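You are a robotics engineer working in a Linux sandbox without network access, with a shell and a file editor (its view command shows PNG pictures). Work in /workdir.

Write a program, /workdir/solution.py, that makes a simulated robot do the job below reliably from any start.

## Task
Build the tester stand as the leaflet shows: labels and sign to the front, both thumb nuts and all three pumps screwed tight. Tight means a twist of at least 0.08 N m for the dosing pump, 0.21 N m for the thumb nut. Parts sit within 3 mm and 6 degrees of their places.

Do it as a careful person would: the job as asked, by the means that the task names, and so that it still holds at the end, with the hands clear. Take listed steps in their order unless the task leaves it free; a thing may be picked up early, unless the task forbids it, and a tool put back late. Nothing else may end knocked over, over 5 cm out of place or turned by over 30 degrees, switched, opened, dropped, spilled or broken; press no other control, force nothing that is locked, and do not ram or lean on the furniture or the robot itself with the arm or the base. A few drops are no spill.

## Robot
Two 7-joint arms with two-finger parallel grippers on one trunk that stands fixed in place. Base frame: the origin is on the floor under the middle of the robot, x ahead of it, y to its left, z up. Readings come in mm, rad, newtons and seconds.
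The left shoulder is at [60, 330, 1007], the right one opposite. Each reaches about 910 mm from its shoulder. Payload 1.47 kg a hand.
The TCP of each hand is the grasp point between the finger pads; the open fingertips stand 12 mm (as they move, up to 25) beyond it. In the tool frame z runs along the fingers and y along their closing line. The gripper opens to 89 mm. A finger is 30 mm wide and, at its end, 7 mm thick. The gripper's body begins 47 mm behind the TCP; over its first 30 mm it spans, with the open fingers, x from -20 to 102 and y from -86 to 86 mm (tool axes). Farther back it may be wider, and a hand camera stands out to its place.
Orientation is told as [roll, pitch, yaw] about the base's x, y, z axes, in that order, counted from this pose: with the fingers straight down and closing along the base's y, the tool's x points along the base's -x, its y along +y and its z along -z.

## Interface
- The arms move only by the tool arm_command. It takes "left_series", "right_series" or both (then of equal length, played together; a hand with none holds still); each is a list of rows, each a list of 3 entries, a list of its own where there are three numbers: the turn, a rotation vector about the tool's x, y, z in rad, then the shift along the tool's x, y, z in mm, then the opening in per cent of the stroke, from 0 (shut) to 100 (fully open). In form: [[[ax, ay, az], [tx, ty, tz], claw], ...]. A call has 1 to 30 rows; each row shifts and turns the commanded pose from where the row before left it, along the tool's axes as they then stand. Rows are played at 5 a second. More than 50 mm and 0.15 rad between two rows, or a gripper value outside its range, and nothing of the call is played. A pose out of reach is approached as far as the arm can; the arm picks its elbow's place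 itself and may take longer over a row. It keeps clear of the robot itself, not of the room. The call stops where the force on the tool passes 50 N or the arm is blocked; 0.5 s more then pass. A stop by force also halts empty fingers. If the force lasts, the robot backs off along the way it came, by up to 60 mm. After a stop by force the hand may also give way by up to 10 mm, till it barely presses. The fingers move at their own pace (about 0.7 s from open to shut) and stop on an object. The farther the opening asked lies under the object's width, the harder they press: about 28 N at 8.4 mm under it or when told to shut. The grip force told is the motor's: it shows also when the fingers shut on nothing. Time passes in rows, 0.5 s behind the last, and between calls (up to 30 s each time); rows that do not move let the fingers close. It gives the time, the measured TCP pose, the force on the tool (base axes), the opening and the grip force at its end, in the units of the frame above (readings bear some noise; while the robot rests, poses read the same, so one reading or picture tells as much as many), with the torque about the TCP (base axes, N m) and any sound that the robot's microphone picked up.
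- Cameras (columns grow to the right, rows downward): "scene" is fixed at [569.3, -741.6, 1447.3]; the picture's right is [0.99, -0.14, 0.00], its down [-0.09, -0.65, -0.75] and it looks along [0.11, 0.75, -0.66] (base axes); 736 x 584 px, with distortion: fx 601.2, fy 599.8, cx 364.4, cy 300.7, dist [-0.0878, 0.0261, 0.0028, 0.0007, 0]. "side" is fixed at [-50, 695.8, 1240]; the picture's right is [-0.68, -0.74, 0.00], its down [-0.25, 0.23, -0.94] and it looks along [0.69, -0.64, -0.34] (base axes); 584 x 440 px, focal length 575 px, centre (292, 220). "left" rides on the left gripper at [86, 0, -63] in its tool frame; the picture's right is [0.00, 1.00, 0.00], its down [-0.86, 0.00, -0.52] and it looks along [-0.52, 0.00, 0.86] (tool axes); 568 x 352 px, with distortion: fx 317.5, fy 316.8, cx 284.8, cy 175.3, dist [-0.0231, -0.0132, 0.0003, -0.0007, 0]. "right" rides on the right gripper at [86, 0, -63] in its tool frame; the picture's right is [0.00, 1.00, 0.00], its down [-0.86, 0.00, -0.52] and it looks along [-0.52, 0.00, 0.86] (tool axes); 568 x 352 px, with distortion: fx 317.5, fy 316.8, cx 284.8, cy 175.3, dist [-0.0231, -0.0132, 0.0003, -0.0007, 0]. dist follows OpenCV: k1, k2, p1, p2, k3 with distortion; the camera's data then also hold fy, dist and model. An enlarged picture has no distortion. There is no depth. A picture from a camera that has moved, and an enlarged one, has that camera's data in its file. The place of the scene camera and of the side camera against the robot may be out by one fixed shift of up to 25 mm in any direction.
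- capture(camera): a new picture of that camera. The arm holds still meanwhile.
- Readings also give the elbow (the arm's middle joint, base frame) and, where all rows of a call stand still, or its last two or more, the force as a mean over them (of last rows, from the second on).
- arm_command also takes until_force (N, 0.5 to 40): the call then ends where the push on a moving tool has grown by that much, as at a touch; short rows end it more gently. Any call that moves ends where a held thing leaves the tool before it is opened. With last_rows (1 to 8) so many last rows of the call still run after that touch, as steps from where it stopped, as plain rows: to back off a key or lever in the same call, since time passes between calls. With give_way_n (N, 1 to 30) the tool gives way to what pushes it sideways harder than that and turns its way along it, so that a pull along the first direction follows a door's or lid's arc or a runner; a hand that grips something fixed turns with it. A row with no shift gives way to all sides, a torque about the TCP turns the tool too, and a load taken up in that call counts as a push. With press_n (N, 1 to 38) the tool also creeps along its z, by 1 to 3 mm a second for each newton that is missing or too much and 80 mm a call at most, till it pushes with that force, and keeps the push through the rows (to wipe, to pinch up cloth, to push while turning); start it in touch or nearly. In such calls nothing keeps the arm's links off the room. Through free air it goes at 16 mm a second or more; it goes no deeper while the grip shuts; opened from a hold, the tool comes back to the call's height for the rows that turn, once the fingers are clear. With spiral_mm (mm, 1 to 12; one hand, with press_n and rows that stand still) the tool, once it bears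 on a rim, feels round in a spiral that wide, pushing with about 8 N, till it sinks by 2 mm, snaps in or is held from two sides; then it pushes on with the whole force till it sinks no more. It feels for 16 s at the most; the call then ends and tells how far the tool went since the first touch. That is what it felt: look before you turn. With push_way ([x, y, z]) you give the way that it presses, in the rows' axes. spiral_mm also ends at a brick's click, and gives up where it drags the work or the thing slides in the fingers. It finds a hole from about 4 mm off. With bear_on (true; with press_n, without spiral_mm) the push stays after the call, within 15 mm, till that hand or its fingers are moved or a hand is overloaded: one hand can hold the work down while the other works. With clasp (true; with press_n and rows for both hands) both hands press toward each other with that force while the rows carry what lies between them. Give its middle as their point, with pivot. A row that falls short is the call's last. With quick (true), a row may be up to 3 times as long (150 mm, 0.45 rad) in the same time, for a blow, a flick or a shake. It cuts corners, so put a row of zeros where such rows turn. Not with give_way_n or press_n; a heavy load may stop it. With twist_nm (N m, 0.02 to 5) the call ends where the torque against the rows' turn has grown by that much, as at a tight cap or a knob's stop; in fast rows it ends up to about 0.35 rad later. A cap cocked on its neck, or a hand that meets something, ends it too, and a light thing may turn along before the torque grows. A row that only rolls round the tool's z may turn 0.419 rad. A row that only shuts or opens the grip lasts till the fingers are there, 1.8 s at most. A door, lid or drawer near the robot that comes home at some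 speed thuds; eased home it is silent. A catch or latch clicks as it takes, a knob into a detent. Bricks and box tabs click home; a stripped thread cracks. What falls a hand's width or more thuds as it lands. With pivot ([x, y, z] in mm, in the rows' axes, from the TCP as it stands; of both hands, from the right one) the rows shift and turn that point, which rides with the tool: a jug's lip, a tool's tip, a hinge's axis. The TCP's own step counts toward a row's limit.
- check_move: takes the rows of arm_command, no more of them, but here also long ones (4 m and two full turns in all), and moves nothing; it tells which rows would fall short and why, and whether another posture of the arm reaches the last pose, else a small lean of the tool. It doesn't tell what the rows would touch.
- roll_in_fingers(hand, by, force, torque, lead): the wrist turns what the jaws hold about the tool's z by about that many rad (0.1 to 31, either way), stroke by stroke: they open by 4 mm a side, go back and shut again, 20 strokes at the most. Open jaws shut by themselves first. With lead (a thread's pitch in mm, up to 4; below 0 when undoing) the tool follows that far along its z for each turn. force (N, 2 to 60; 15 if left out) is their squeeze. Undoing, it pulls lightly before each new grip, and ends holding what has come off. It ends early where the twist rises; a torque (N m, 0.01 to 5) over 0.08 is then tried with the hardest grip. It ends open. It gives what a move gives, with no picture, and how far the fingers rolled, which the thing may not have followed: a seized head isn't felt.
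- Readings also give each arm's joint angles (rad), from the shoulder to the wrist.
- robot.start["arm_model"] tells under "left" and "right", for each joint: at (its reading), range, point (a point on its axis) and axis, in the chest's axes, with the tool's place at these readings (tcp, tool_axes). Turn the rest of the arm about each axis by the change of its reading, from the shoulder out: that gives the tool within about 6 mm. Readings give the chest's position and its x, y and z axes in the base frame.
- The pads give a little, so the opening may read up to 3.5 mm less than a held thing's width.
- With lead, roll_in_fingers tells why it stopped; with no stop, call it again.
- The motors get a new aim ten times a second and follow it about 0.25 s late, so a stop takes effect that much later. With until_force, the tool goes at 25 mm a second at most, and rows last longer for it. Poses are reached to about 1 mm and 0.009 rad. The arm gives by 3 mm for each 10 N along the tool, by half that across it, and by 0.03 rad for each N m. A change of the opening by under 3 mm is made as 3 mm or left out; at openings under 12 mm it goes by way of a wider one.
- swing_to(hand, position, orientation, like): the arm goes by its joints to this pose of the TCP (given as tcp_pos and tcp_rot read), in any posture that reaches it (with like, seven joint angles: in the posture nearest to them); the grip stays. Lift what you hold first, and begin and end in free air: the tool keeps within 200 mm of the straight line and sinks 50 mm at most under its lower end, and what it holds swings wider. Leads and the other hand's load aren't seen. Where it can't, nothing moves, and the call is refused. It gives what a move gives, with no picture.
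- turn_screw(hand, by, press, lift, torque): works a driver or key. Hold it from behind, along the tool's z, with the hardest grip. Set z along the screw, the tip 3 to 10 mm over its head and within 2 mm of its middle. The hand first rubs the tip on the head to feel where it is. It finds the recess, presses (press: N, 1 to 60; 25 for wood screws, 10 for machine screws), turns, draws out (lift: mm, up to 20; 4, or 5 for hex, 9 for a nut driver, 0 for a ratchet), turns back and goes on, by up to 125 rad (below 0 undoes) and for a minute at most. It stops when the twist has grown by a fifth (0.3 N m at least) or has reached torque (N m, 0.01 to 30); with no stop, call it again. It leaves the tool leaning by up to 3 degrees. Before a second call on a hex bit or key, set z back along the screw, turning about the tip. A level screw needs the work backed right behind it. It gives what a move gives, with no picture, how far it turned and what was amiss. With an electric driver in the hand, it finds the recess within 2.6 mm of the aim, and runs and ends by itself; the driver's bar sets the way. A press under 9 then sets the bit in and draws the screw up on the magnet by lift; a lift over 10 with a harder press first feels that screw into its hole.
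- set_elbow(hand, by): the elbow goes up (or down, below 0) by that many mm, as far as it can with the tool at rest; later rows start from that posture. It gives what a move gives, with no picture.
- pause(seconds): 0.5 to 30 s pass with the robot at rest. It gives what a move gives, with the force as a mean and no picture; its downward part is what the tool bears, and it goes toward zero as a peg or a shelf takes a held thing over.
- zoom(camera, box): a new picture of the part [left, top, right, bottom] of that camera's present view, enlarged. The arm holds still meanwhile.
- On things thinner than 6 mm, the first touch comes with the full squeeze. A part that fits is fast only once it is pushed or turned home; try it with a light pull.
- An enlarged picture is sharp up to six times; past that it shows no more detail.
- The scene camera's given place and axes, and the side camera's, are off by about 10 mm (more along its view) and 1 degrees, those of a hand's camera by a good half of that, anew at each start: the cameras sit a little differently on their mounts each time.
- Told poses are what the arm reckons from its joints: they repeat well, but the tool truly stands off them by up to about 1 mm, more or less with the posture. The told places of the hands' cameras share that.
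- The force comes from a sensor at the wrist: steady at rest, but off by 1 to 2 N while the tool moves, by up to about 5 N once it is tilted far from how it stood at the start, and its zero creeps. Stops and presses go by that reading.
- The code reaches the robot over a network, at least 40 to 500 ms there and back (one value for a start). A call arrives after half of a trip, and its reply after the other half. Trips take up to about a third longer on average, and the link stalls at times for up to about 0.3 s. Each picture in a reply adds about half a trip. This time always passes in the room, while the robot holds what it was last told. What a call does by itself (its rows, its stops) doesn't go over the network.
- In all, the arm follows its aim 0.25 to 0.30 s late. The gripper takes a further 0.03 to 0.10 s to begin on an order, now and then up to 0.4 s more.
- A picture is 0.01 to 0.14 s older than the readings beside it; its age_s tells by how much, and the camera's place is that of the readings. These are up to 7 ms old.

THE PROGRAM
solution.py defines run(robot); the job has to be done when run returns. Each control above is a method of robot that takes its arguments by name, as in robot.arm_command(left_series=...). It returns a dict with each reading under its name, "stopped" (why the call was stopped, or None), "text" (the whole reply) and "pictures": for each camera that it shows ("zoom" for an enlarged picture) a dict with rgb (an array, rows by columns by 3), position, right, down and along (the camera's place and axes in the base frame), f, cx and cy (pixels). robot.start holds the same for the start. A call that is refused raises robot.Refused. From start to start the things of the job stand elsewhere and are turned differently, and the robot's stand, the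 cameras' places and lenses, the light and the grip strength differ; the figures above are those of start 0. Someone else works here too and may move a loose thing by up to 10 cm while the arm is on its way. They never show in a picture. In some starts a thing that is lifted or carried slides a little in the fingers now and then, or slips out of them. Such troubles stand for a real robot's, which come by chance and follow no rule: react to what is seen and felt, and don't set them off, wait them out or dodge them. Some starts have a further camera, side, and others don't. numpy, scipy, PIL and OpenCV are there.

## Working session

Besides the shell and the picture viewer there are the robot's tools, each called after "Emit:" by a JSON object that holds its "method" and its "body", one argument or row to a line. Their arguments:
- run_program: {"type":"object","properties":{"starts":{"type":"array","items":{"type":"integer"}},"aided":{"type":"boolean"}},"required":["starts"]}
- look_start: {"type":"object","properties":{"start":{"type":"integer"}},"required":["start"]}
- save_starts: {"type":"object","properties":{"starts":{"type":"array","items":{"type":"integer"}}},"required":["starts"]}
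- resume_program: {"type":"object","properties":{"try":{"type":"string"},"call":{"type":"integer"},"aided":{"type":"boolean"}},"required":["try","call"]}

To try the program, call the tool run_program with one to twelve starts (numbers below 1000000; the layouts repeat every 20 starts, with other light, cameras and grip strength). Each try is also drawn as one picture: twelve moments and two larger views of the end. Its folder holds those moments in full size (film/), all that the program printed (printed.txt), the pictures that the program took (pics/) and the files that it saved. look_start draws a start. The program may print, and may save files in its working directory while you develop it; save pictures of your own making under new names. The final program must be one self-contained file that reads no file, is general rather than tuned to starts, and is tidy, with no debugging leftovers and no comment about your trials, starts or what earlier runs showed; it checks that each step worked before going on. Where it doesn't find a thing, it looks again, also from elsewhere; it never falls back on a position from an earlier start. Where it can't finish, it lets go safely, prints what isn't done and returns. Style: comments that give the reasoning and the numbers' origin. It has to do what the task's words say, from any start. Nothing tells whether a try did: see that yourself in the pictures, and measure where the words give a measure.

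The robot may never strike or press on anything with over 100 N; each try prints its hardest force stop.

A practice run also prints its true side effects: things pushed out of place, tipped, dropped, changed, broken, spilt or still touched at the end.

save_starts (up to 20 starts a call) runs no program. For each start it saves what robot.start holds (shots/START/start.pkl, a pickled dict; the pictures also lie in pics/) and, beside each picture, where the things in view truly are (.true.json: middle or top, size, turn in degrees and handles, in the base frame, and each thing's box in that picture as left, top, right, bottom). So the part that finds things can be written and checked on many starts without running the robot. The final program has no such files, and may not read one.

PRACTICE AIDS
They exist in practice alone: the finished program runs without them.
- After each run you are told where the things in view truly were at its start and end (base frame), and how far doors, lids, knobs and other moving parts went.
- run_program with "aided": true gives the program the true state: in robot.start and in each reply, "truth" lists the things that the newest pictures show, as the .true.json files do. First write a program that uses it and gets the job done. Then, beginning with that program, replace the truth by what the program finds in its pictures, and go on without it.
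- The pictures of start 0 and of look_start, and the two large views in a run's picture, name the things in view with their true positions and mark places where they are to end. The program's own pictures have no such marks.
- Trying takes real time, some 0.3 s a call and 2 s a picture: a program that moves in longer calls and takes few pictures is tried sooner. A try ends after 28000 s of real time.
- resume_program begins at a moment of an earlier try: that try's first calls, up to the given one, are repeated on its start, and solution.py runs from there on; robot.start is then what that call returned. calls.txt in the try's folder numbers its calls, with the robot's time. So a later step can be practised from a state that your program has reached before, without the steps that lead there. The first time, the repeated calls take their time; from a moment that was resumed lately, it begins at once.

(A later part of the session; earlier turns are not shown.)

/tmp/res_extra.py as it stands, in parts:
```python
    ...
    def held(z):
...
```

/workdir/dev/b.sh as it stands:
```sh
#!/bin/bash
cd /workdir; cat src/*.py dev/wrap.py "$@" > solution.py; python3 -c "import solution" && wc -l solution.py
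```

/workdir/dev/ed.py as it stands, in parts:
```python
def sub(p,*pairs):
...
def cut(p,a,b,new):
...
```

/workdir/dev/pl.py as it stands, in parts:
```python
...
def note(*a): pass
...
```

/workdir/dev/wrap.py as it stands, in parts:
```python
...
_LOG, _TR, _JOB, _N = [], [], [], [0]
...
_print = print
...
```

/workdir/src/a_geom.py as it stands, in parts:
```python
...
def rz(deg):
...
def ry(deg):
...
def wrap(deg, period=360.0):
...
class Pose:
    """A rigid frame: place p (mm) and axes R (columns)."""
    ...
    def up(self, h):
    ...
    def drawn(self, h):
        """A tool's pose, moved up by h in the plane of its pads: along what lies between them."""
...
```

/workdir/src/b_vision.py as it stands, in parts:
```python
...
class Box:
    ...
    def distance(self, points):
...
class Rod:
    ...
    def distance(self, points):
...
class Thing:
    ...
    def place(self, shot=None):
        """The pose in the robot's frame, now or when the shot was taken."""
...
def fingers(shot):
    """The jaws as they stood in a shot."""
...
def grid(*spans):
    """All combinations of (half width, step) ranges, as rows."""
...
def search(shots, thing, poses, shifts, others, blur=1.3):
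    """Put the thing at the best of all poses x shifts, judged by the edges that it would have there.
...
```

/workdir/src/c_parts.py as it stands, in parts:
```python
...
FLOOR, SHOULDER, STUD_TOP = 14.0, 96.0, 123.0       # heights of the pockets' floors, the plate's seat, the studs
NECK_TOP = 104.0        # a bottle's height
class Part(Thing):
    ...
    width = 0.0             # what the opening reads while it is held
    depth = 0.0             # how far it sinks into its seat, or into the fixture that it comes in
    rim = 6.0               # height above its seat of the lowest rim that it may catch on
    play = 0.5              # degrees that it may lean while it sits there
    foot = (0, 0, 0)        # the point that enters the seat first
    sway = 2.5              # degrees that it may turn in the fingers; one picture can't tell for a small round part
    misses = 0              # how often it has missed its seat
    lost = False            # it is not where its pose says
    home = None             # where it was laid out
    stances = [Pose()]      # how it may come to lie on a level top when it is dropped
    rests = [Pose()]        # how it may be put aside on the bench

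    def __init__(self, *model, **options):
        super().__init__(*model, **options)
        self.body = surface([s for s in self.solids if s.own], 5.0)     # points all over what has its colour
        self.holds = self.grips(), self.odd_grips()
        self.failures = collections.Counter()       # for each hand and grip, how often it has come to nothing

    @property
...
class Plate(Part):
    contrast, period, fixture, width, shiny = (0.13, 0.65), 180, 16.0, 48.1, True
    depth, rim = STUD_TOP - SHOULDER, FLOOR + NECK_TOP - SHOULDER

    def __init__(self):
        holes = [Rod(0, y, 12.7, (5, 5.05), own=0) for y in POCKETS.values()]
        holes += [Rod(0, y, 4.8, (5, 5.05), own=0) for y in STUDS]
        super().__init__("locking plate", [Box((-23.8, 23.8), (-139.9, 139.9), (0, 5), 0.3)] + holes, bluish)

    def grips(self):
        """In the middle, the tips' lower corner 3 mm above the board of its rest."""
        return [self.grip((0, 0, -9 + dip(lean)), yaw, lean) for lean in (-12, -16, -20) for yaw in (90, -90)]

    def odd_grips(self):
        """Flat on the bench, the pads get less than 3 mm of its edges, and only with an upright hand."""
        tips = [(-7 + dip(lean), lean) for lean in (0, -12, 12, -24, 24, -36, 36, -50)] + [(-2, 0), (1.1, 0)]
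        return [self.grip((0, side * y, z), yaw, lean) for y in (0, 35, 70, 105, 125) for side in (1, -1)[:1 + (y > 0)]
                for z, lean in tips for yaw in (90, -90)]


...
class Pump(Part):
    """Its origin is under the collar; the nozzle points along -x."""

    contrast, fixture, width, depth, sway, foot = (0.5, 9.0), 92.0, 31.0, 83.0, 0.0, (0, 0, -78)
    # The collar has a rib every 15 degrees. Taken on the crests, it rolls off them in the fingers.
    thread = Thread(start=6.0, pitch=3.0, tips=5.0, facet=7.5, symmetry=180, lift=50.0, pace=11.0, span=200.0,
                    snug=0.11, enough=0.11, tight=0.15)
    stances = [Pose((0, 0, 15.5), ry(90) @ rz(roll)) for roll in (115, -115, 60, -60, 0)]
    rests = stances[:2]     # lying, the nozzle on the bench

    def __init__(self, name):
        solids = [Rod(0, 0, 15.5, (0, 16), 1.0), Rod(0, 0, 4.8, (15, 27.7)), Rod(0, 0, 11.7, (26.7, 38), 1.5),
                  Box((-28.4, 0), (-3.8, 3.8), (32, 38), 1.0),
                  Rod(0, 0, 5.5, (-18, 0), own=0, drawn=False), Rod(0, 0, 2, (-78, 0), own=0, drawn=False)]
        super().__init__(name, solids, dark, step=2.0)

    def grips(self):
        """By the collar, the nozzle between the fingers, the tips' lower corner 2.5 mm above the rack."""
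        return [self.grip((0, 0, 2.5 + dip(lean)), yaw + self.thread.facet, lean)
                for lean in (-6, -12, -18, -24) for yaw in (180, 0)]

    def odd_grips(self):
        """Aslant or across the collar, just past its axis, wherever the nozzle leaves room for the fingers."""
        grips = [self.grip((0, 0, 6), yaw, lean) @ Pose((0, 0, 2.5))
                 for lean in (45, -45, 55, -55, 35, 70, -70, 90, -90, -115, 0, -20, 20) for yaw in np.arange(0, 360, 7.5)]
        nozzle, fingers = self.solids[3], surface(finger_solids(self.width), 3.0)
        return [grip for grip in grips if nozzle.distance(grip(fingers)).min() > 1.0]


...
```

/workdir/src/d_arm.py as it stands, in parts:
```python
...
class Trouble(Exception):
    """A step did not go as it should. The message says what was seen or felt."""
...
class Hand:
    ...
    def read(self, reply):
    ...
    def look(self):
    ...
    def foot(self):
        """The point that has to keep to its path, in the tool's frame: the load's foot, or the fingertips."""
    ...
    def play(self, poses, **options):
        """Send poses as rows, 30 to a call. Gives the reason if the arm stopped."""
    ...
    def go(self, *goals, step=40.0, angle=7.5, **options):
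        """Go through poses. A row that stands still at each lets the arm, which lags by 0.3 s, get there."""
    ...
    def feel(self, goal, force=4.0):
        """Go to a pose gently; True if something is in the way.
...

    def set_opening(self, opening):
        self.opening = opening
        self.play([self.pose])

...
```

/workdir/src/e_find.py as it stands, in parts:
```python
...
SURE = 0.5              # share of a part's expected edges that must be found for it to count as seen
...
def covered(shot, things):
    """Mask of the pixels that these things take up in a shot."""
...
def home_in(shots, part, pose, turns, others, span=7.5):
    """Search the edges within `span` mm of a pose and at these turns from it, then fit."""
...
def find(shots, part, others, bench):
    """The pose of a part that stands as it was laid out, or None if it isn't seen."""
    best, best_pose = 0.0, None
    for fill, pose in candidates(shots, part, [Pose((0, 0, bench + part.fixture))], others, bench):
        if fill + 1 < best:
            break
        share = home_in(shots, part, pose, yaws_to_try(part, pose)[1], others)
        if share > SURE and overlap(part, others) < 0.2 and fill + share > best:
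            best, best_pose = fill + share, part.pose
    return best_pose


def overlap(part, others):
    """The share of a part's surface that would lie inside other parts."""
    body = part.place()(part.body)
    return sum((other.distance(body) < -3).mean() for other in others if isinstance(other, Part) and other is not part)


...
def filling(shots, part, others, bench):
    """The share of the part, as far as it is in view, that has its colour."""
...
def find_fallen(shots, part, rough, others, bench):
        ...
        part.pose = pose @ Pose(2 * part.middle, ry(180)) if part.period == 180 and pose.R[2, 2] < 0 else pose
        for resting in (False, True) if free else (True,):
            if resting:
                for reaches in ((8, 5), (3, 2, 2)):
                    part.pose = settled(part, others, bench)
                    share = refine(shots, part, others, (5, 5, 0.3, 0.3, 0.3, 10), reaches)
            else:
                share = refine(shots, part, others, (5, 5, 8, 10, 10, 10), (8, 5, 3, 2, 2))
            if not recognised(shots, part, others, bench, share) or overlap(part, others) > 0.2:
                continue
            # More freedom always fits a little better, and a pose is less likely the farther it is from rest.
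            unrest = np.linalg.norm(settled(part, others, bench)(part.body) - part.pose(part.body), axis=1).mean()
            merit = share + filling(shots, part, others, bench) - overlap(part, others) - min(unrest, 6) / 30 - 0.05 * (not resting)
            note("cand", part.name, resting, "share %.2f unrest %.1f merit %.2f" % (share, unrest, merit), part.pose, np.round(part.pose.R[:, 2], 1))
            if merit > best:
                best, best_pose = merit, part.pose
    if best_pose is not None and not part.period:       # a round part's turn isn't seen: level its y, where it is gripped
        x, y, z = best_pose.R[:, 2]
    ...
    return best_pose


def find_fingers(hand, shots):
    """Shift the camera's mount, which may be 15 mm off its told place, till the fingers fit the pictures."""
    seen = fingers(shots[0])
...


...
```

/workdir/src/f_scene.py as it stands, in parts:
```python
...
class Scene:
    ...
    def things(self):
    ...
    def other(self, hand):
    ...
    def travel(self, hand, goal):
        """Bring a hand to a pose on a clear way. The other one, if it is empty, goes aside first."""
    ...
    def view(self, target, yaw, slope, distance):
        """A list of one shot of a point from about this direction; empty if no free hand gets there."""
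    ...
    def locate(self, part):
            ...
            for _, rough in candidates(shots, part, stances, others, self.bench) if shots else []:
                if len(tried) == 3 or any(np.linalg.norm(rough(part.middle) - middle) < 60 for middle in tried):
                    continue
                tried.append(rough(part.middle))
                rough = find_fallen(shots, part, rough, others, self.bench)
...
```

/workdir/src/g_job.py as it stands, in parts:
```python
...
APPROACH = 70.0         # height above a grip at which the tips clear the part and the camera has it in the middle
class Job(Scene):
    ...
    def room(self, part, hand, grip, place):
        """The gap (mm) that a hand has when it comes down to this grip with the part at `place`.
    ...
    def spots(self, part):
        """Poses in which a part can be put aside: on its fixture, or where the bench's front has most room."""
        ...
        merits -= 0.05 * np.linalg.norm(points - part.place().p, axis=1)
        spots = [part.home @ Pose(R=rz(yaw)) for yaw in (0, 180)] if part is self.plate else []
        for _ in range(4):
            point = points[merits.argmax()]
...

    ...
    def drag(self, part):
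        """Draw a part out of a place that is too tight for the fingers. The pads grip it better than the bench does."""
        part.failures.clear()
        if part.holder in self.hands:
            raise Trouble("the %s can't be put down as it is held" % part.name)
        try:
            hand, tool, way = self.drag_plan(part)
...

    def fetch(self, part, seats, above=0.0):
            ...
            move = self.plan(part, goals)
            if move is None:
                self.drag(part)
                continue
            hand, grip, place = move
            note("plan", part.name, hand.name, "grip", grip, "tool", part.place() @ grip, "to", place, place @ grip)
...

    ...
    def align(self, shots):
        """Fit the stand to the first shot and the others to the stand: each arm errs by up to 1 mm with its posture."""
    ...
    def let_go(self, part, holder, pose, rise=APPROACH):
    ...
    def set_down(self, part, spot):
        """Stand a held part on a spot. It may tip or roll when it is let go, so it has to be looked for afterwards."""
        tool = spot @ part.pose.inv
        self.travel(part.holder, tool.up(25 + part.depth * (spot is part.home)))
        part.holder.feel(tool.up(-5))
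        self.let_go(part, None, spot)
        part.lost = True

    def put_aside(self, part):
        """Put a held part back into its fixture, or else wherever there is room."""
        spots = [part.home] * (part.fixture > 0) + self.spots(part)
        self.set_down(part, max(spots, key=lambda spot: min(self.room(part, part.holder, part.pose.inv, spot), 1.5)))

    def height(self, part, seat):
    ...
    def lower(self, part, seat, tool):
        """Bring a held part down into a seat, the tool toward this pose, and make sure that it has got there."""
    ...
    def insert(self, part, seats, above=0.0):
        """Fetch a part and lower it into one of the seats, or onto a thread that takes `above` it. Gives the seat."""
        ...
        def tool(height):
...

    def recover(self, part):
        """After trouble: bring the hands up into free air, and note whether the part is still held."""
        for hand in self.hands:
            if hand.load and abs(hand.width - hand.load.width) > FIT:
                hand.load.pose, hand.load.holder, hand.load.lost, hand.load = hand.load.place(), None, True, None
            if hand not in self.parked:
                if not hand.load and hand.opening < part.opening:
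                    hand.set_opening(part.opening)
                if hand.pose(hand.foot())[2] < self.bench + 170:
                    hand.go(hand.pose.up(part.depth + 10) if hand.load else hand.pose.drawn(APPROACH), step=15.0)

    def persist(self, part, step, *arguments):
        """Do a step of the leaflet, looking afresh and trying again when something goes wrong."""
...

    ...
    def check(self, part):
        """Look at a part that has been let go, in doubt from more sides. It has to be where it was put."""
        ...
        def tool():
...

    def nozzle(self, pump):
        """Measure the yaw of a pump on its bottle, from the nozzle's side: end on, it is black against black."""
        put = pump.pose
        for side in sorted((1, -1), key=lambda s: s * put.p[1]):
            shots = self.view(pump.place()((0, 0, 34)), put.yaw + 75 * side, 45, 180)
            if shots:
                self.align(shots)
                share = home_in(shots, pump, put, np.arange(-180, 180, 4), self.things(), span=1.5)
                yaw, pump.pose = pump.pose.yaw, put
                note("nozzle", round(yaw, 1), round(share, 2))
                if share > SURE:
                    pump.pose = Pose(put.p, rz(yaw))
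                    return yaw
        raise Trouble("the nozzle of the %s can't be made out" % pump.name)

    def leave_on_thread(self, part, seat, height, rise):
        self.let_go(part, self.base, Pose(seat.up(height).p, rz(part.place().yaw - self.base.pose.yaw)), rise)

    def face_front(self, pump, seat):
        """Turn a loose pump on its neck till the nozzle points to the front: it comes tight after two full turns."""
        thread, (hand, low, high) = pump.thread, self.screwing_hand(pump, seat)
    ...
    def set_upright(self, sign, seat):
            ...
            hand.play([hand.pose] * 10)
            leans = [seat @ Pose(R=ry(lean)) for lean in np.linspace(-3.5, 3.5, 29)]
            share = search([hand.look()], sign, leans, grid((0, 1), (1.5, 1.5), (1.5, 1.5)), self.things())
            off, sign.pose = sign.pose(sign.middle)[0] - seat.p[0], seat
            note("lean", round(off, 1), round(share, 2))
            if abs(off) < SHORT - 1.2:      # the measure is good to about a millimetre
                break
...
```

```bash
cd /workdir; cp -r src dev/old/src_063; cat dev/res.py; cat > /tmp/e.py <<'E'
exec(open('/workdir/dev/ed.py').read())
G='src/g_job.py'
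sub(G,'''        spots = [part.home @ Pose(R=rz(yaw)) for yaw in (0, 180)] if part is self.plate else []
''','''        spots = [part.home @ Pose(R=rz(yaw)) for yaw in range(0, 360, part.refit)] if part.refit else []
''','''            if move is None:
                self.drag(part)
                continue
''','''            if move is None and part.holder in self.hands:      # it can't be put down either, so it has to go in leaning
                return seats[0]
            if move is None:
                self.drag(part)
                continue
''','''        part.failures.clear()
        if part.holder in self.hands:
            raise Trouble("the %s can't be put down as it is held" % part.name)
''','''        part.failures.clear()
''','''        tool = spot @ part.pose.inv
        self.travel(part.holder, tool.up(25 + part.depth * (spot is part.home)))
        part.holder.feel(tool.up(-5))
        self.let_go(part, None, spot)
''','''        tool, at_home = spot @ part.pose.inv, np.allclose(spot.p, part.home.p)
        self.travel(part.holder, tool.up(25 + part.depth * at_home))
        if at_home:
            self.lower(part, self.base.pose.inv @ spot, tool.up(-5))
        else:
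            part.holder.feel(tool.up(-5))
        self.let_go(part, None, spot)
''','''        spots = [part.home] * (part.fixture > 0) + self.spots(part)
        self.set_down(part, max(spots, key=lambda spot: min(self.room(part, part.holder, part.pose.inv, spot), 1.5)))
''','''        spots = self.spots(part) or [part.home]
        self.set_down(part, max(spots, key=lambda spot: min(self.room(part, part.holder, part.pose.inv, spot), 1.5)))
''')
cut(G,'    def recover(self','    def persist','''    def recover(self, part):
        """After trouble: bring the hands up into free air, and note whether the part is still held."""
        for hand in self.hands:
            if hand not in self.parked:
                hand.check_load()
                if not hand.load and hand.opening < part.opening:
                    hand.set_opening(part.opening)
                if hand.pose(hand.foot())[2] < self.bench + 170:
                    hand.go(hand.pose.up(part.depth + 10) if hand.load else hand.pose.drawn(APPROACH), step=15.0)
                hand.check_load()

''')
cut(G,'    def nozzle(self','    def leave_on_thread','''    def nozzle(self, pump):
        """Measure the yaw of a pump on its bottle.

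        It is black against black when seen end on, or from behind with the tray beyond it. A yaw far from
        where the hand has left it needs a second view.
        """
        put, shots, side = pump.pose, [], -1 if pump.pose.p[1] > 0 else 1
        for way in sorted((75 * side, -75 * side, 0), key=lambda way: abs(wrap(way - put.yaw, 180)) < 40):
            shots += self.view(pump.place()((0, 0, 34)), way, 45, 180)
            if shots:
                self.align(shots)
                share = home_in(shots, pump, put, np.arange(-180, 180, 4), self.things(), span=1.5)
                yaw, pump.pose = pump.pose.yaw, put
                note("nozzle", round(yaw, 1), round(share, 2))
                if share > SURE and (abs(wrap(yaw - put.yaw)) < 15 or len(shots) > 1):
                    pump.pose = Pose(put.p, rz(yaw))
                    return yaw
        raise Trouble("the nozzle of the %s can't be made out" % pump.name)

''')
sub(G,'''            leans = [seat @ Pose(R=ry(lean)) for lean in np.linspace(-3.5, 3.5, 29)]
            share = search([hand.look()], sign, leans, grid((0, 1), (1.5, 1.5), (1.5, 1.5)), self.things())
            off, sign.pose = sign.pose(sign.middle)[0] - seat.p[0], seat
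            note("lean", round(off, 1), round(share, 2))
''','''            leans = [seat @ Pose(R=ry(lean)) for lean in np.linspace(-4, 4, 33)]
            off = standing_out(hand.look(), sign, leans)(sign.middle)[0] - seat.p[0]
            note("lean", round(off, 1))
''')
sub('src/d_arm.py','''    def set_opening(self''','''    def check_load(self):
        """Give the load up for lost if nothing keeps the fingers apart any more. If it has only slid, they hold on."""
        if self.load:
            self.play([self.pose] * 2)
            if self.width < max(self.opening, 0) + 1.2:
                part, self.load = self.load, None
                part.pose, part.holder, part.lost = part.place(), None, True

    def set_opening(self''')
sub('src/c_parts.py','''    home = None             # where it was laid out
''','''    home = None             # where it was laid out
    refit = 0               # steps (degrees) in which it can be put back into its fixture, if it can
''','''    depth, rim = STUD_TOP - SHOULDER, FLOOR + NECK_TOP - SHOULDER
''','''    depth, rim, refit = STUD_TOP - SHOULDER, FLOOR + NECK_TOP - SHOULDER, 180
''','''contrast, fixture, width, depth, sway, foot = (0.5, 9.0), 92.0, 31.0, 83.0, 0.0, (0, 0, -78)''','''contrast, fixture, refit, width, depth, sway, foot = (0.5, 9.0), 92.0, 45, 31.0, 83.0, 0.0, (0, 0, -78)''')
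sub('src/e_find.py','''def overlap(part, others):
    """The share of a part's surface that would lie inside other parts."""
    body = part.place()(part.body)
    return sum((other.distance(body) < -3).mean() for other in others if isinstance(other, Part) and other is not part)
''','''def overlap(part, pose, others):
    """The share of a part's surface that would lie inside other things."""
    return sum((other.distance(pose(part.body)) < -3).mean() for other in others if other is not part)
''','overlap(part, others) < 0.2 and','overlap(part, part.pose, others) < 0.2 and','or overlap(part, others) > 0.2:','or overlap(part, part.pose, others) > 0.2:',
'''            merit = share + filling(shots, part, others, bench) - overlap(part, others) - min(unrest, 6) / 30 - 0.05 * (not resting)
''','''            merit = share + filling(shots, part, others, bench) - overlap(part, part.pose, others)
            merit -= min(unrest, 6) / 30 + 0.05 * (not resting)
''','''def find_fingers(''','''def standing_out(shot, part, poses):
    """The pose at which the part's outline holds the most of its colour, against a band round it."""
    tone, free, kept = part.tone(shot.rgb), ~covered(shot, [fingers(shot)]), part.pose
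    contrasts = []
    for part.pose in poses:
        mask = covered(shot, [part]).astype(np.uint8)
        core, band = cv2.erode(mask, np.ones((5, 5))), cv2.dilate(mask, np.ones((9, 9))) - mask
        contrasts.append(tone[free & (core > 0)].mean() - tone[free & (band > 0)].mean())
    part.pose = kept
    return poses[np.argmax(contrasts)]


def find_fingers(''')
sub('src/f_scene.py','''                if len(tried) == 3 or any(np.linalg.norm(rough(part.middle) - middle) < 60 for middle in tried):
                    continue
''','''                known = any(np.linalg.norm(rough(part.middle) - middle) < 60 for middle in tried)
                if len(tried) == 3 or known or overlap(part, rough, others) > 0.4:
                    continue
''')
E
python3 /tmp/e.py; grep -n "overlap(" src/*.py | cut -c1-140; sed -n '/^class Thing/,/^class Shot/p' src/b_vision.py | head -60
```

```text
# usage: res.py RUN CHECKPOINT experiment.py   -> builds solution.py for resume_program, prints the call number
import sys,pickle,base64,subprocess,re
run,ck,exp=sys.argv[1],sys.argv[2],sys.argv[3]
CK=pickle.load(open(f'/workdir/runs/{run}/loc.pkl','rb')) if ck[0]=='L' else pickle.load(open(f'/workdir/runs/{run}/log.pkl','rb'))[1]
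ck=int(ck.lstrip('L'))
n,st=CK[ck]
s0=pickle.load(open('/workdir/shots/0/start.pkl','rb'))
start={k:v for k,v in s0.items() if k.endswith(('tcp_pos','tcp_rot','wrist_force','moment','width','elbow','angles')) or k=='chest position'}
start['pictures']={h:{k:[float(x) for x in s0['pictures'][h][k]] for k in('position','right','down','along')} for h in('left','right')}
src=open('/workdir/dev/com3.py').read(); ss=src[src.index('def setstate'):src.index('_C={}')]
import numpy as np
def plain(x):
    if isinstance(x,np.ndarray): return x.tolist()
    if isinstance(x,dict): return {k:plain(v) for k,v in x.items()}
    if isinstance(x,(list,tuple)): return [plain(v) for v in x]
    if isinstance(x,np.generic): return x.item()
    return x
open('/tmp/res_extra.py','w').write(f'''
_ST={plain(st)!r}
_ST['offs']=[np.array(o) for o in _ST.get('offs',[[0.,0,0]]*2)]
_START={plain(start)!r}
{ss}
def _run(spy):
    spy.start=_START
    job=Job(spy); setstate(job,_ST)
    r=spy.pause(seconds=0.5)
    for h in job.hands: h.read(r)
    experiment(job)
'''+open(exp).read())
subprocess.run(['/workdir/dev/b.sh','/tmp/res_extra.py']); print('resume',run,'call',n, [c[0] for c in CK])
src/e_find.py:132:        if share > SURE and overlap(part, part.pose, others) < 0.2 and fill + share > best:
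src/e_find.py:137:def overlap(part, pose, others):
src/e_find.py:247:            if not recognised(shots, part, others, bench, share) or overlap(part, part.pose, others) > 0.2:
src/e_find.py:251:            merit = share + filling(shots, part, others, bench) - overlap(part, part.pose, others)
src/f_scene.py:246:                if len(tried) == 3 or known or overlap(part, rough, others) > 0.4:
class Thing:
    """A model (solids, and a tone that is high on its colour) at a pose.

    The pose is in the robot's frame, or in that of its `holder`: a hand, or the stand's base. With
    `creases` the edges between its own faces count too: light comes from above, so tops are brighter.
    """

    shiny = False

    def __init__(self, name, solids, tone=None, pose=None, step=3.0, creases=False, holder=None):
        self.name, self.solids, self.tone, self.pose = name, solids, tone, pose
        self.bulk = solids      # what is in the way of rays and fingers, where that is less than its outline holds
        self.step, self.creases, self.holder = step, creases, holder
        self.lo = np.min([s.lo for s in solids], 0)
        self.hi = np.max([s.hi for s in solids], 0)
        self.middle = (self.lo + self.hi) / 2
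        self.corners = self.middle + (self.hi - self.lo) / 2 * grid(*[(1, 1)] * 3)

    def place(self, shot=None):
        """The pose in the robot's frame, now or when the shot was taken."""
        if self.holder is None:
            return self.pose
        return (shot.tool if shot is not None and shot.hand is self.holder else self.holder.pose) @ self.pose

    def glare(self, rgb):
        """From 0 to 1, how far the light has bleached it, if it is of metal."""
        return self.shiny * np.clip((rgb[..., :2].min(-1) - 215) / 35, 0, 1)

    def shade(self, rgb):
        """What is higher inside the thing than outside at its edges."""
        return self.tone(rgb) + self.glare(rgb)

    def hit(self, eye, rays):
        """Distance, upward part and `own` of what rays in the model's frame meet first."""
        t, up, own = np.full(len(rays), np.inf), np.zeros(len(rays)), np.zeros(len(rays))
        for solid in self.bulk:
            ts, ups = solid.hit(eye, rays)
            nearer = ts < t
            t[nearer], up[nearer], own[nearer] = ts[nearer], ups[nearer], solid.own
        return t, up, own

    def distance(self, points):
        local = self.place().inv(points)
        return np.min([s.distance(local) for s in self.bulk], 0)


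def hidden(shot, points, others):
    """Which points (base frame) lie behind one of the other things in this shot."""
    out = np.zeros(len(points), bool)
    for other in others:
        back = other.place(shot).inv
        eye = back(shot.camera.p)
        way = back(points) - eye
        near = np.isfinite(Box(*zip(other.lo, other.hi)).hit(eye, unit(way))[0]) | \
            ((eye > other.lo) & (eye < other.hi)).all()
        if near.any():
            out[near] |= other.hit(eye, unit(way[near]))[0] < np.linalg.norm(way[near], axis=1) - 1.0
    return out
```

```bash
cd /workdir; sed -e "s/^_PLAN = .*/_PLAN = dict(P={'dosing pump': .7})/" -e '/^_steps = /d' -e '/^Job.steps = /d' dev/h1.py > dev/h3.py; cat >> dev/h3.py <<'E'
_steps = Job.steps
def _only_in(self, pump, seats):
    seat = self.insert(pump, seats, pump.thread.start)
    self.let_go(pump, self.base, seat.up(pump.thread.start))
    self.check(pump); _print('[%d] in; nozzle' % _N[0], round(self.nozzle(pump)), 'seat', round(seat.yaw))
def _steps2(self):
    S = list(_steps(self))
    return S[1:5] + [(p, functools.partial(_only_in, self), s) for p, _, s in S[7:10]]
Job.steps = _steps2
E
dev/b.sh dev/h3.py
```

```text
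2295 solution.py
```

Emit:
{"method": "run_program", "body": {
  "starts": [0,1,2,3,4,25]
}}

```text
start 0: the program ran to its end; ended at 4229 s after 692 calls; force stops 1, the hardest at 61 N; side effects: none; picture: runs/064_start0/film.png
truly, at the start (base frame, mm): tester bottle middle [586.0, 307.0, 792.0], turned -70.0 degrees; tester bottle middle [567.0, 406.0, 792.0], turned -103.0 degrees; tester bottle middle [568.0, 216.0, 792.0], turned -81.0 degrees; locking plate middle [685.0, 330.0, 758.0], turned -90.0 degrees; drip tray middle [638.0, -281.0, 749.0], turned -87.0 degrees; tester sign middle [770.0, 290.0, 841.0], turned -90.0 degrees; dosing pump middle [748.0, -230.0, 812.0], turned -90.0 degrees; dosing pump middle [748.0, -300.0, 812.0], turned -90.0 degrees; dosing pump middle [748.0, -370.0, 812.0], turned -90.0 degrees; thumb nut middle [558.0, -235.0, 748.0], turned -74.0 degrees; thumb nut middle [586.0, -297.0, 748.0], turned -90.0 degrees
truly, at the end (base frame, mm): tester bottle middle [711.0, 71.0, 806.0], turned -90.0 degrees; tester bottle middle [710.0, 0.0, 806.0], turned -90.0 degrees; tester bottle middle [710.0, -72.0, 806.0], turned -90.0 degrees; locking plate middle [710.0, 0.0, 839.0], turned -90.0 degrees; drip tray middle [638.0, -281.0, 749.0], turned -87.0 degrees; tester sign middle [772.0, 290.0, 841.0], turned -90.0 degrees; dosing pump middle [751.0, -227.0, 812.0], turned -99.0 degrees; dosing pump middle [748.0, -300.0, 812.0], turned -90.0 degrees; dosing pump middle [725.0, -176.0, 755.0], turned -8.0 degrees; thumb nut middle [558.0, -235.0, 748.0], turned -74.0 degrees; thumb nut middle [586.0, -297.0, 748.0], turned -90.0 degrees
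[109] trouble: the right hand stopped: HARNESS drop at [ 720. -153.  996.]
[145] found dosing pump (699.1, -236.4, 758.5; yaw 51.0, tilt 88.3) [ 0.7  0.8 -0. ]
[177] found dosing pump (707.9, -239.2, 754.9; yaw -99.7, tilt 89.9) [ 0.2  1.  -0. ]
[177] trouble: no hand can bring the dosing pump from where it is to its place
[200] found dosing pump (720.8, -223.5, 735.0; yaw -125.7, tilt 30.2) [-0.5 -0.2  0.9]
[294] found dosing pump (705.5, -234.0, 756.5; yaw -38.5, tilt 83.1) [ 0.6  0.8 -0.1]
[294] trouble: no hand can bring the dosing pump from where it is to its place
[313] found dosing pump (738.7, -663.7, 827.4; yaw -85.5, tilt 58.8) [-0.3 -0.8  0.5]
[315] trouble: the dosing pump is not where it was
[359] found dosing pump (703.2, -215.1, 757.7; yaw 31.6, tilt 88.7) [ 0.9  0.5 -0. ]
[360] trouble: the right hand stopped: stopped in row 7 (right hand): the force on the tool passed its limit at 61 N
[437] found dosing pump (767.0, 371.8, 751.7; yaw -177.3, tilt 89.1) [ 1.  0. -0.]
[437] trouble: no hand can bring the dosing pump from where it is to its place
[445] found dosing pump (779.3, 211.3, 785.1; yaw -68.4, tilt 80.2) [-0.1  1.  -0.2]
[445] trouble: no hand can bring the dosing pump from where it is to its place
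[460] found dosing pump (715.1, -198.8, 754.5; yaw 77.5, tilt 89.6) [-0.3 -0.9  0. ]
[536] found dosing pump (716.1, -235.2, 756.6; yaw -85.0, tilt 89.8) [-0.2  1.   0. ]
[564] found dosing pump (789.4, -278.3, 757.1; yaw -30.2, tilt 80.3) [ 1.  -0.2 -0.2]
[564] trouble: no hand can bring the dosing pump from where it is to its place
[584] found dosing pump (714.4, -199.6, 756.2; yaw 56.4, tilt 85.7) [-0.1 -1.  -0.1]
[620] found dosing pump (743.4, -667.3, 821.9; yaw -91.2, tilt 59.6) [-0.4 -0.8  0.5]
[622] trouble: the dosing pump is not where it was
[662] found dosing pump (716.6, -193.8, 757.3; yaw -108.9, tilt 80.3) [ 0.  -1.  -0.2]
[690] found dosing pump (731.3, 46.1, 776.7; yaw 16.4, tilt 27.1) [ 0.3 -0.3 -0.9]
[690] trouble: no hand can bring the dosing pump from where it is to its place
[691] Given up: the dosing pump could not be fitted. Not done: dosing pump, dosing pump, dosing pump.
calls 692 shots 236 wall 5914

start 1: the program ran to its end; ended at 650 s after 200 calls; force stops 0; side effects: none; picture: runs/064_start1/film.png
truly, at the start (base frame, mm): tester bottle middle [608.0, 303.0, 792.0], turned -88.0 degrees; tester bottle middle [572.0, 406.0, 792.0], turned -137.0 degrees; tester bottle middle [577.0, 151.0, 792.0], turned -111.0 degrees; locking plate middle [685.0, 330.0, 758.0], turned -90.0 degrees; drip tray middle [664.0, -268.0, 749.0], turned -91.0 degrees; tester sign middle [770.0, 290.0, 841.0], turned -90.0 degrees; dosing pump middle [748.0, -230.0, 812.0], turned -90.0 degrees; dosing pump middle [748.0, -300.0, 812.0], turned -90.0 degrees; dosing pump middle [748.0, -370.0, 812.0], turned -90.0 degrees; thumb nut middle [583.0, -94.0, 748.0], turned -74.0 degrees; thumb nut middle [550.0, -201.0, 748.0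], turned -91.0 degrees
truly, at the end (base frame, mm): tester bottle middle [710.0, 71.0, 806.0], turned -90.0 degrees; tester bottle middle [710.0, 0.0, 806.0], turned -90.0 degrees; tester bottle middle [710.0, -72.0, 806.0], turned -90.0 degrees; locking plate middle [710.0, -1.0, 839.0], turned -90.0 degrees; drip tray middle [664.0, -268.0, 749.0], turned -91.0 degrees; tester sign middle [772.0, 290.0, 841.0], turned -90.0 degrees; dosing pump middle [748.0, -230.0, 812.0], turned -90.0 degrees; dosing pump middle [748.0, -300.0, 812.0], turned -90.0 degrees; dosing pump middle [550.0, 220.0, 753.0], turned 1.0 degrees; thumb nut middle [583.0, -93.0, 748.0], turned -77.0 degrees; thumb nut middle [550.0, -201.0, 748.0], turned -91.0 degrees
[118] trouble: the right hand stopped: HARNESS drop at [ 724. -180.  997.]
[128] found dosing pump (765.7, -526.1, 858.3; yaw 138.4, tilt 85.1) [-0.6  0.8 -0.1]
[130] trouble: the dosing pump is not where it was
[139] found dosing pump (815.3, -268.9, 757.4; yaw -115.9, tilt 80.3) [-0.7 -0.7 -0.2]
[139] trouble: no hand can bring the dosing pump from where it is to its place
[142] found dosing pump (890.1, 48.1, 817.9; yaw 50.8, tilt 86.8) [ 0.9  0.5 -0.1]
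[142] trouble: no hand can bring the dosing pump from where it is to its place
[155] found dosing pump (521.9, -126.8, 756.0; yaw 130.6, tilt 89.4) [ 0.6 -0.8 -0. ]
[165] trouble: the stand can't be made out
[170] trouble: the stand can't be made out
[175] trouble: the stand can't be made out
[180] trouble: the stand can't be made out
[185] trouble: the stand can't be made out
[190] trouble: the stand can't be made out
[193] Given up: the dosing pump could not be fitted. Not done: dosing pump, dosing pump, dosing pump.
calls 200 shots 46 wall 1142

start 2: the program ran to its end; ended at 2037 s after 411 calls; force stops 0; side effects: none; picture: runs/064_start2/film.png
truly, at the start (base frame, mm): tester bottle middle [580.0, 296.0, 792.0], turned -68.0 degrees; tester bottle middle [542.0, 411.0, 792.0], turned -118.0 degrees; tester bottle middle [553.0, 110.0, 792.0], turned -99.0 degrees; locking plate middle [685.0, 330.0, 758.0], turned -90.0 degrees; drip tray middle [615.0, -262.0, 749.0], turned -104.0 degrees; tester sign middle [770.0, 290.0, 841.0], turned -90.0 degrees; dosing pump middle [748.0, -230.0, 812.0], turned -90.0 degrees; dosing pump middle [748.0, -300.0, 812.0], turned -90.0 degrees; dosing pump middle [748.0, -370.0, 812.0], turned -90.0 degrees; thumb nut middle [542.0, -121.0, 748.0], turned -97.0 degrees; thumb nut middle [535.0, -291.0, 748.0], turned -105.0 degrees
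truly, at the end (base frame, mm): tester bottle middle [710.0, 71.0, 806.0], turned -90.0 degrees; tester bottle middle [710.0, -1.0, 806.0], turned -90.0 degrees; tester bottle middle [710.0, -72.0, 806.0], turned -90.0 degrees; locking plate middle [710.0, -1.0, 839.0], turned -90.0 degrees; drip tray middle [614.0, -262.0, 749.0], turned -104.0 degrees; tester sign middle [772.0, 290.0, 841.0], turned -90.0 degrees; dosing pump middle [748.0, -230.0, 812.0], turned -90.0 degrees; dosing pump middle [748.0, -300.0, 812.0], turned -90.0 degrees; dosing pump middle [551.0, 200.0, 753.0], turned 2.0 degrees; thumb nut middle [543.0, -121.0, 748.0], turned -96.0 degrees; thumb nut middle [535.0, -291.0, 748.0], turned -105.0 degrees
[109] trouble: the right hand stopped: HARNESS drop at [ 740. -290.  995.]
[123] found dosing pump (512.2, -140.3, 755.6; yaw -11.3, tilt 89.7) [ 1.  -0.2  0. ]
[147] found dosing pump (738.7, -190.1, 762.0; yaw -121.5, tilt 40.2) [ 0.1 -0.6 -0.8]
[147] trouble: no hand can bring the dosing pump from where it is to its place
[153] found dosing pump (804.1, -536.9, 848.7; yaw 44.1, tilt 89.7) [-0.7 -0.7  0. ]
[155] trouble: the dosing pump is not where it was
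[180] found dosing pump (513.7, -149.3, 757.4; yaw -2.9, tilt 80.3) [ 1.  -0.1 -0.2]
[198] found dosing pump (744.3, -195.1, 744.7; yaw -29.7, tilt 86.1) [ 0.9 -0.5 -0.1]
[198] trouble: no hand can bring the dosing pump from where it is to its place
[230] found dosing pump (741.6, -47.7, 789.7; yaw -62.4, tilt 72.6) [ 0.8  0.5 -0.3]
[230] trouble: no hand can bring the dosing pump from where it is to its place
[259] found dosing pump (514.7, -143.0, 757.9; yaw 4.2, tilt 80.0) [ 1.  -0.1 -0.2]
[283] found dosing pump (701.4, -2.3, 838.5; yaw 177.6, tilt 82.9) [1.  0.2 0.1]
[283] trouble: no hand can bring the dosing pump from where it is to its place
[296] found dosing pump (514.9, -143.0, 757.9; yaw 3.8, tilt 80.1) [ 1.  -0.2 -0.2]
[321] found dosing pump (749.3, -36.6, 788.2; yaw -112.4, tilt 76.0) [ 0.5  0.9 -0.2]
[321] trouble: no hand can bring the dosing pump from where it is to its place
[323] found dosing pump (783.9, -217.6, 757.0; yaw -18.3, tilt 80.3) [ 1.   0.  -0.2]
[323] trouble: no hand can bring the dosing pump from where it is to its place
[336] found dosing pump (514.0, -156.2, 757.5; yaw 0.3, tilt 80.3) [ 1.  -0.  -0.2]
[353] found dosing pump (524.4, -185.7, 757.4; yaw -41.7, tilt 80.5) [ 0.9  0.3 -0.2]
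[386] found dosing pump (545.1, -437.9, 755.7; yaw -87.3, tilt 89.1) [-0.  1. -0.]
[396] trouble: the stand can't be made out
[401] trouble: the stand can't be made out
[404] Given up: the dosing pump could not be fitted. Not done: dosing pump, dosing pump, dosing pump.
calls 411 shots 117 wall 3244

start 3: the program ran to its end; ended at 1676 s after 321 calls; force stops 0; side effects: none; picture: runs/064_start3/film.png
truly, at the start (base frame, mm): tester bottle middle [586.0, 312.0, 792.0], turned -93.0 degrees; tester bottle middle [540.0, 410.0, 792.0], turned -113.0 degrees; tester bottle middle [560.0, 209.0, 792.0], turned -81.0 degrees; locking plate middle [685.0, 330.0, 758.0], turned -90.0 degrees; drip tray middle [611.0, -264.0, 749.0], turned -87.0 degrees; tester sign middle [770.0, 290.0, 841.0], turned -90.0 degrees; dosing pump middle [748.0, -230.0, 812.0], turned -90.0 degrees; dosing pump middle [748.0, -300.0, 812.0], turned -90.0 degrees; dosing pump middle [748.0, -370.0, 812.0], turned -90.0 degrees; thumb nut middle [548.0, -218.0, 748.0], turned -116.0 degrees; thumb nut middle [543.0, -270.0, 748.0], turned -105.0 degrees; tester stand base middle [700.0, 0.0, 801.0], turned -90.0 degrees
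truly, at the end (base frame, mm): tester bottle middle [711.0, 72.0, 806.0], turned -90.0 degrees; tester bottle middle [710.0, 0.0, 806.0], turned -90.0 degrees; tester bottle middle [709.0, -72.0, 806.0], turned -90.0 degrees; locking plate middle [710.0, 1.0, 839.0], turned -90.0 degrees; drip tray middle [611.0, -264.0, 749.0], turned -87.0 degrees; tester sign middle [772.0, 290.0, 841.0], turned -90.0 degrees; dosing pump middle [748.0, -230.0, 812.0], turned -90.0 degrees; dosing pump middle [748.0, -293.0, 812.0], turned -134.0 degrees; dosing pump middle [703.0, -72.0, 833.0], turned -89.0 degrees; thumb nut middle [548.0, -218.0, 748.0], turned -116.0 degrees; thumb nut middle [543.0, -270.0, 748.0], turned -105.0 degrees
[120] trouble: the right hand stopped: HARNESS drop at [706. -71. 995.]
[124] found dosing pump (855.6, -63.9, 758.0; yaw 57.2, tilt 80.4) [-0.9 -0.5 -0.2]
[124] trouble: no hand can bring the dosing pump from where it is to its place
[135] found dosing pump (712.4, -73.1, 857.7; yaw -23.3, tilt 6.7) [ 0.1 -0.1  1. ]
[154] in; nozzle 2 seat 0
[167] trouble: the right hand stopped: HARNESS drop at [ 752. -300.  997.]
[185] found dosing pump (764.7, -291.4, 843.4; yaw 8.5, tilt 47.0) [0.5 0.5 0.7]
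[200] found dosing pump (788.6, -272.3, 758.2; yaw 68.2, tilt 80.2) [ 0.7  0.7 -0.2]
[200] trouble: no hand can bring the dosing pump from where it is to its place
[204] found dosing pump (849.7, -264.3, 758.2; yaw 127.8, tilt 80.2) [-0.2  1.  -0.2]
[204] trouble: no hand can bring the dosing pump from where it is to its place
[206] found dosing pump (815.8, -251.9, 757.5; yaw 135.6, tilt 86.0) [ 0.6 -0.8  0.1]
[206] trouble: no hand can bring the dosing pump from where it is to its place
[215] found dosing pump (778.7, -401.5, 747.4; yaw 173.9, tilt 82.8) [-1.  -0.1 -0.1]
[215] trouble: no hand can bring the dosing pump from where it is to its place
[224] found dosing pump (734.6, -641.1, 876.5; yaw 99.0, tilt 87.0) [ 0.  -1.   0.1]
[226] trouble: the dosing pump is not where it was
[234] found dosing pump (773.6, -410.4, 755.9; yaw 161.2, tilt 48.7) [-0.6  0.4 -0.7]
[234] trouble: no hand can bring the dosing pump from where it is to its place
[279] found dosing pump (827.2, -334.0, 755.6; yaw 143.2, tilt 89.9) [-0.8  0.6  0. ]
[279] trouble: no hand can bring the dosing pump from where it is to its place
[282] found dosing pump (860.4, -218.1, 755.7; yaw -98.7, tilt 89.9) [ 0.2  1.  -0. ]
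[282] trouble: no hand can bring the dosing pump from where it is to its place
[318] found dosing pump (741.8, -631.8, 874.4; yaw -143.5, tilt 80.9) [-0.6 -0.8  0.2]
[320] trouble: the dosing pump is not where it was
[320] Given up: the dosing pump could not be fitted. Not done: dosing pump, dosing pump.
calls 321 shots 88 wall 2898

start 4: the program ran to its end; ended at 455 s after 186 calls; force stops 0; side effects: none; picture: runs/064_start4/film.png
truly, at the start (base frame, mm): tester bottle middle [574.0, 296.0, 792.0], turned -74.0 degrees; tester bottle middle [609.0, 414.0, 792.0], turned -105.0 degrees; tester bottle middle [559.0, 200.0, 792.0], turned -104.0 degrees; locking plate middle [685.0, 330.0, 758.0], turned -90.0 degrees; drip tray middle [651.0, -296.0, 749.0], turned -89.0 degrees; tester sign middle [770.0, 290.0, 841.0], turned -90.0 degrees; dosing pump middle [748.0, -230.0, 812.0], turned -90.0 degrees; dosing pump middle [748.0, -300.0, 812.0], turned -90.0 degrees; dosing pump middle [748.0, -370.0, 812.0], turned -90.0 degrees; thumb nut middle [549.0, -212.0, 748.0], turned -61.0 degrees; thumb nut middle [577.0, -282.0, 748.0], turned -76.0 degrees
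truly, at the end (base frame, mm): tester bottle middle [710.0, 72.0, 806.0], turned -90.0 degrees; tester bottle middle [710.0, 0.0, 806.0], turned -90.0 degrees; tester bottle middle [709.0, -72.0, 806.0], turned -90.0 degrees; locking plate middle [711.0, -1.0, 839.0], turned -90.0 degrees; drip tray middle [651.0, -296.0, 749.0], turned -89.0 degrees; tester sign middle [772.0, 290.0, 841.0], turned -90.0 degrees; dosing pump middle [748.0, -230.0, 812.0], turned -90.0 degrees; dosing pump middle [748.0, -300.0, 812.0], turned -90.0 degrees; dosing pump middle [548.0, 220.0, 753.0], turned 0.0 degrees; thumb nut middle [549.0, -212.0, 748.0], turned -61.0 degrees; thumb nut middle [577.0, -282.0, 748.0], turned -76.0 degrees
[110] trouble: the right hand stopped: HARNESS drop at [705. -73. 994.]
[126] found dosing pump (518.1, 45.7, 756.3; yaw 150.3, tilt 89.7) [ 0.9 -0.5  0. ]
[136] trouble: the stand can't be made out
[141] trouble: the stand can't be made out
[146] trouble: the stand can't be made out
[151] trouble: the stand can't be made out
[156] trouble: the stand can't be made out
[161] trouble: the stand can't be made out
[166] trouble: the stand can't be made out
[171] trouble: the stand can't be made out
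[176] trouble: the stand can't be made out
[179] Given up: the dosing pump could not be fitted. Not done: dosing pump, dosing pump, dosing pump.
calls 186 shots 39 wall 638

start 25: the program ran to its end; ended at 2174 s after 422 calls; force stops 0; side effects: ts pump0 on the floor; picture: runs/064_start25/film.png
truly, at the start (base frame, mm): tester bottle middle [570.0, 307.0, 792.0], turned -83.0 degrees; tester bottle middle [571.0, 402.0, 792.0], turned -112.0 degrees; tester bottle middle [555.0, 99.0, 792.0], turned -59.0 degrees; locking plate middle [685.0, 330.0, 758.0], turned -90.0 degrees; drip tray middle [677.0, -270.0, 749.0], turned -96.0 degrees; tester sign middle [770.0, 290.0, 841.0], turned -90.0 degrees; dosing pump middle [748.0, -230.0, 812.0], turned -90.0 degrees; dosing pump middle [748.0, -300.0, 812.0], turned -90.0 degrees; dosing pump middle [748.0, -370.0, 812.0], turned -90.0 degrees; thumb nut middle [541.0, -251.0, 748.0], turned -67.0 degrees; thumb nut middle [594.0, -183.0, 748.0], turned -85.0 degrees
truly, at the end (base frame, mm): tester bottle middle [710.0, 72.0, 806.0], turned -90.0 degrees; tester bottle middle [710.0, -1.0, 806.0], turned -90.0 degrees; tester bottle middle [710.0, -72.0, 806.0], turned -90.0 degrees; locking plate middle [709.0, 1.0, 839.0], turned -90.0 degrees; drip tray middle [677.0, -270.0, 749.0], turned -96.0 degrees; tester sign middle [772.0, 290.0, 841.0], turned -90.0 degrees; dosing pump middle [927.0, -123.0, 13.0], turned 7.0 degrees; dosing pump middle [706.0, -6.0, 833.0], turned -32.0 degrees; dosing pump middle [704.0, -71.0, 833.0], turned -105.0 degrees; thumb nut middle [541.0, -251.0, 748.0], turned -67.0 degrees; thumb nut middle [594.0, -183.0, 748.0], turned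 -85.0 degrees
[154] found dosing pump (749.0, -373.3, 842.5; yaw 98.0, tilt 78.2) [ 0.7  0.7 -0.2]
[154] trouble: no hand can bring the dosing pump from where it is to its place
[160] found dosing pump (788.7, -622.7, 863.3; yaw -117.4, tilt 84.9) [ 0.2 -1.   0.1]
[162] trouble: the dosing pump is not where it was
[170] found dosing pump (748.5, -380.3, 849.8; yaw 67.7, tilt 80.3) [ 0.4  0.9 -0.2]
[184] found dosing pump (743.7, -85.4, 789.9; yaw 140.4, tilt 78.3) [ 0.3  0.9 -0.2]
[184] trouble: no hand can bring the dosing pump from where it is to its place
[194] found dosing pump (755.9, -371.3, 832.5; yaw -35.4, tilt 0.1) [-0.  0.  1.]
[215] in; nozzle -14 seat 0
[228] trouble: the right hand stopped: HARNESS drop at [648. -89. 975.]
[241] found dosing pump (519.3, -49.7, 757.0; yaw 171.6, tilt 88.3) [ 1.  -0.2 -0. ]
[262] in; nozzle 71 seat 60
[276] trouble: the right hand stopped: HARNESS drop at [ 736. -148. 1021.]
[280] found dosing pump (867.8, 242.8, 755.5; yaw 11.5, tilt 90.0) [-1.  -0.2 -0. ]
[280] trouble: no hand can bring the dosing pump from where it is to its place
[285] found dosing pump (775.8, 280.1, 786.0; yaw -73.1, tilt 80.2) [ 0.   1.  -0.2]
[285] trouble: no hand can bring the dosing pump from where it is to its place
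[312] found dosing pump (718.2, -31.7, 791.3; yaw -4.4, tilt 88.4) [-1.  0. -0.]
[312] trouble: no hand can bring the dosing pump from where it is to its place
[337] found dosing pump (729.9, -184.3, 762.5; yaw -19.1, tilt 87.4) [ 0.9 -0.3 -0. ]
[337] trouble: no hand can bring the dosing pump from where it is to its place
[350] found dosing pump (537.6, -25.0, 888.8; yaw 10.6, tilt 26.2) [0.4 0.1 0.9]
[353] trouble: the dosing pump is not where it was
[369] found dosing pump (758.8, -512.2, 855.8; yaw 163.3, tilt 89.0) [-0.9  0.3  0. ]
[373] trouble: the dosing pump is not where it was
[390] found dosing pump (731.2, -202.3, 763.9; yaw -2.8, tilt 80.3) [ 0.9  0.3 -0.2]
[390] trouble: no hand can bring the dosing pump from where it is to its place
[395] found dosing pump (810.5, -534.0, 857.0; yaw -56.2, tilt 88.1) [-0.6  0.8 -0. ]
[397] trouble: the dosing pump is not where it was
[405] found dosing pump (800.2, -692.6, 759.0; yaw -118.3, tilt 82.6) [-0.3 -0.9 -0.1]
[421] found dosing pump (894.9, -540.4, 845.4; yaw 18.3, tilt 73.5) [ 0.8 -0.6 -0.3]
[421] trouble: no hand can bring the dosing pump from where it is to its place
[421] Given up: the dosing pump could not be fitted. Not done: dosing pump.
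calls 422 shots 119 wall 3434
```

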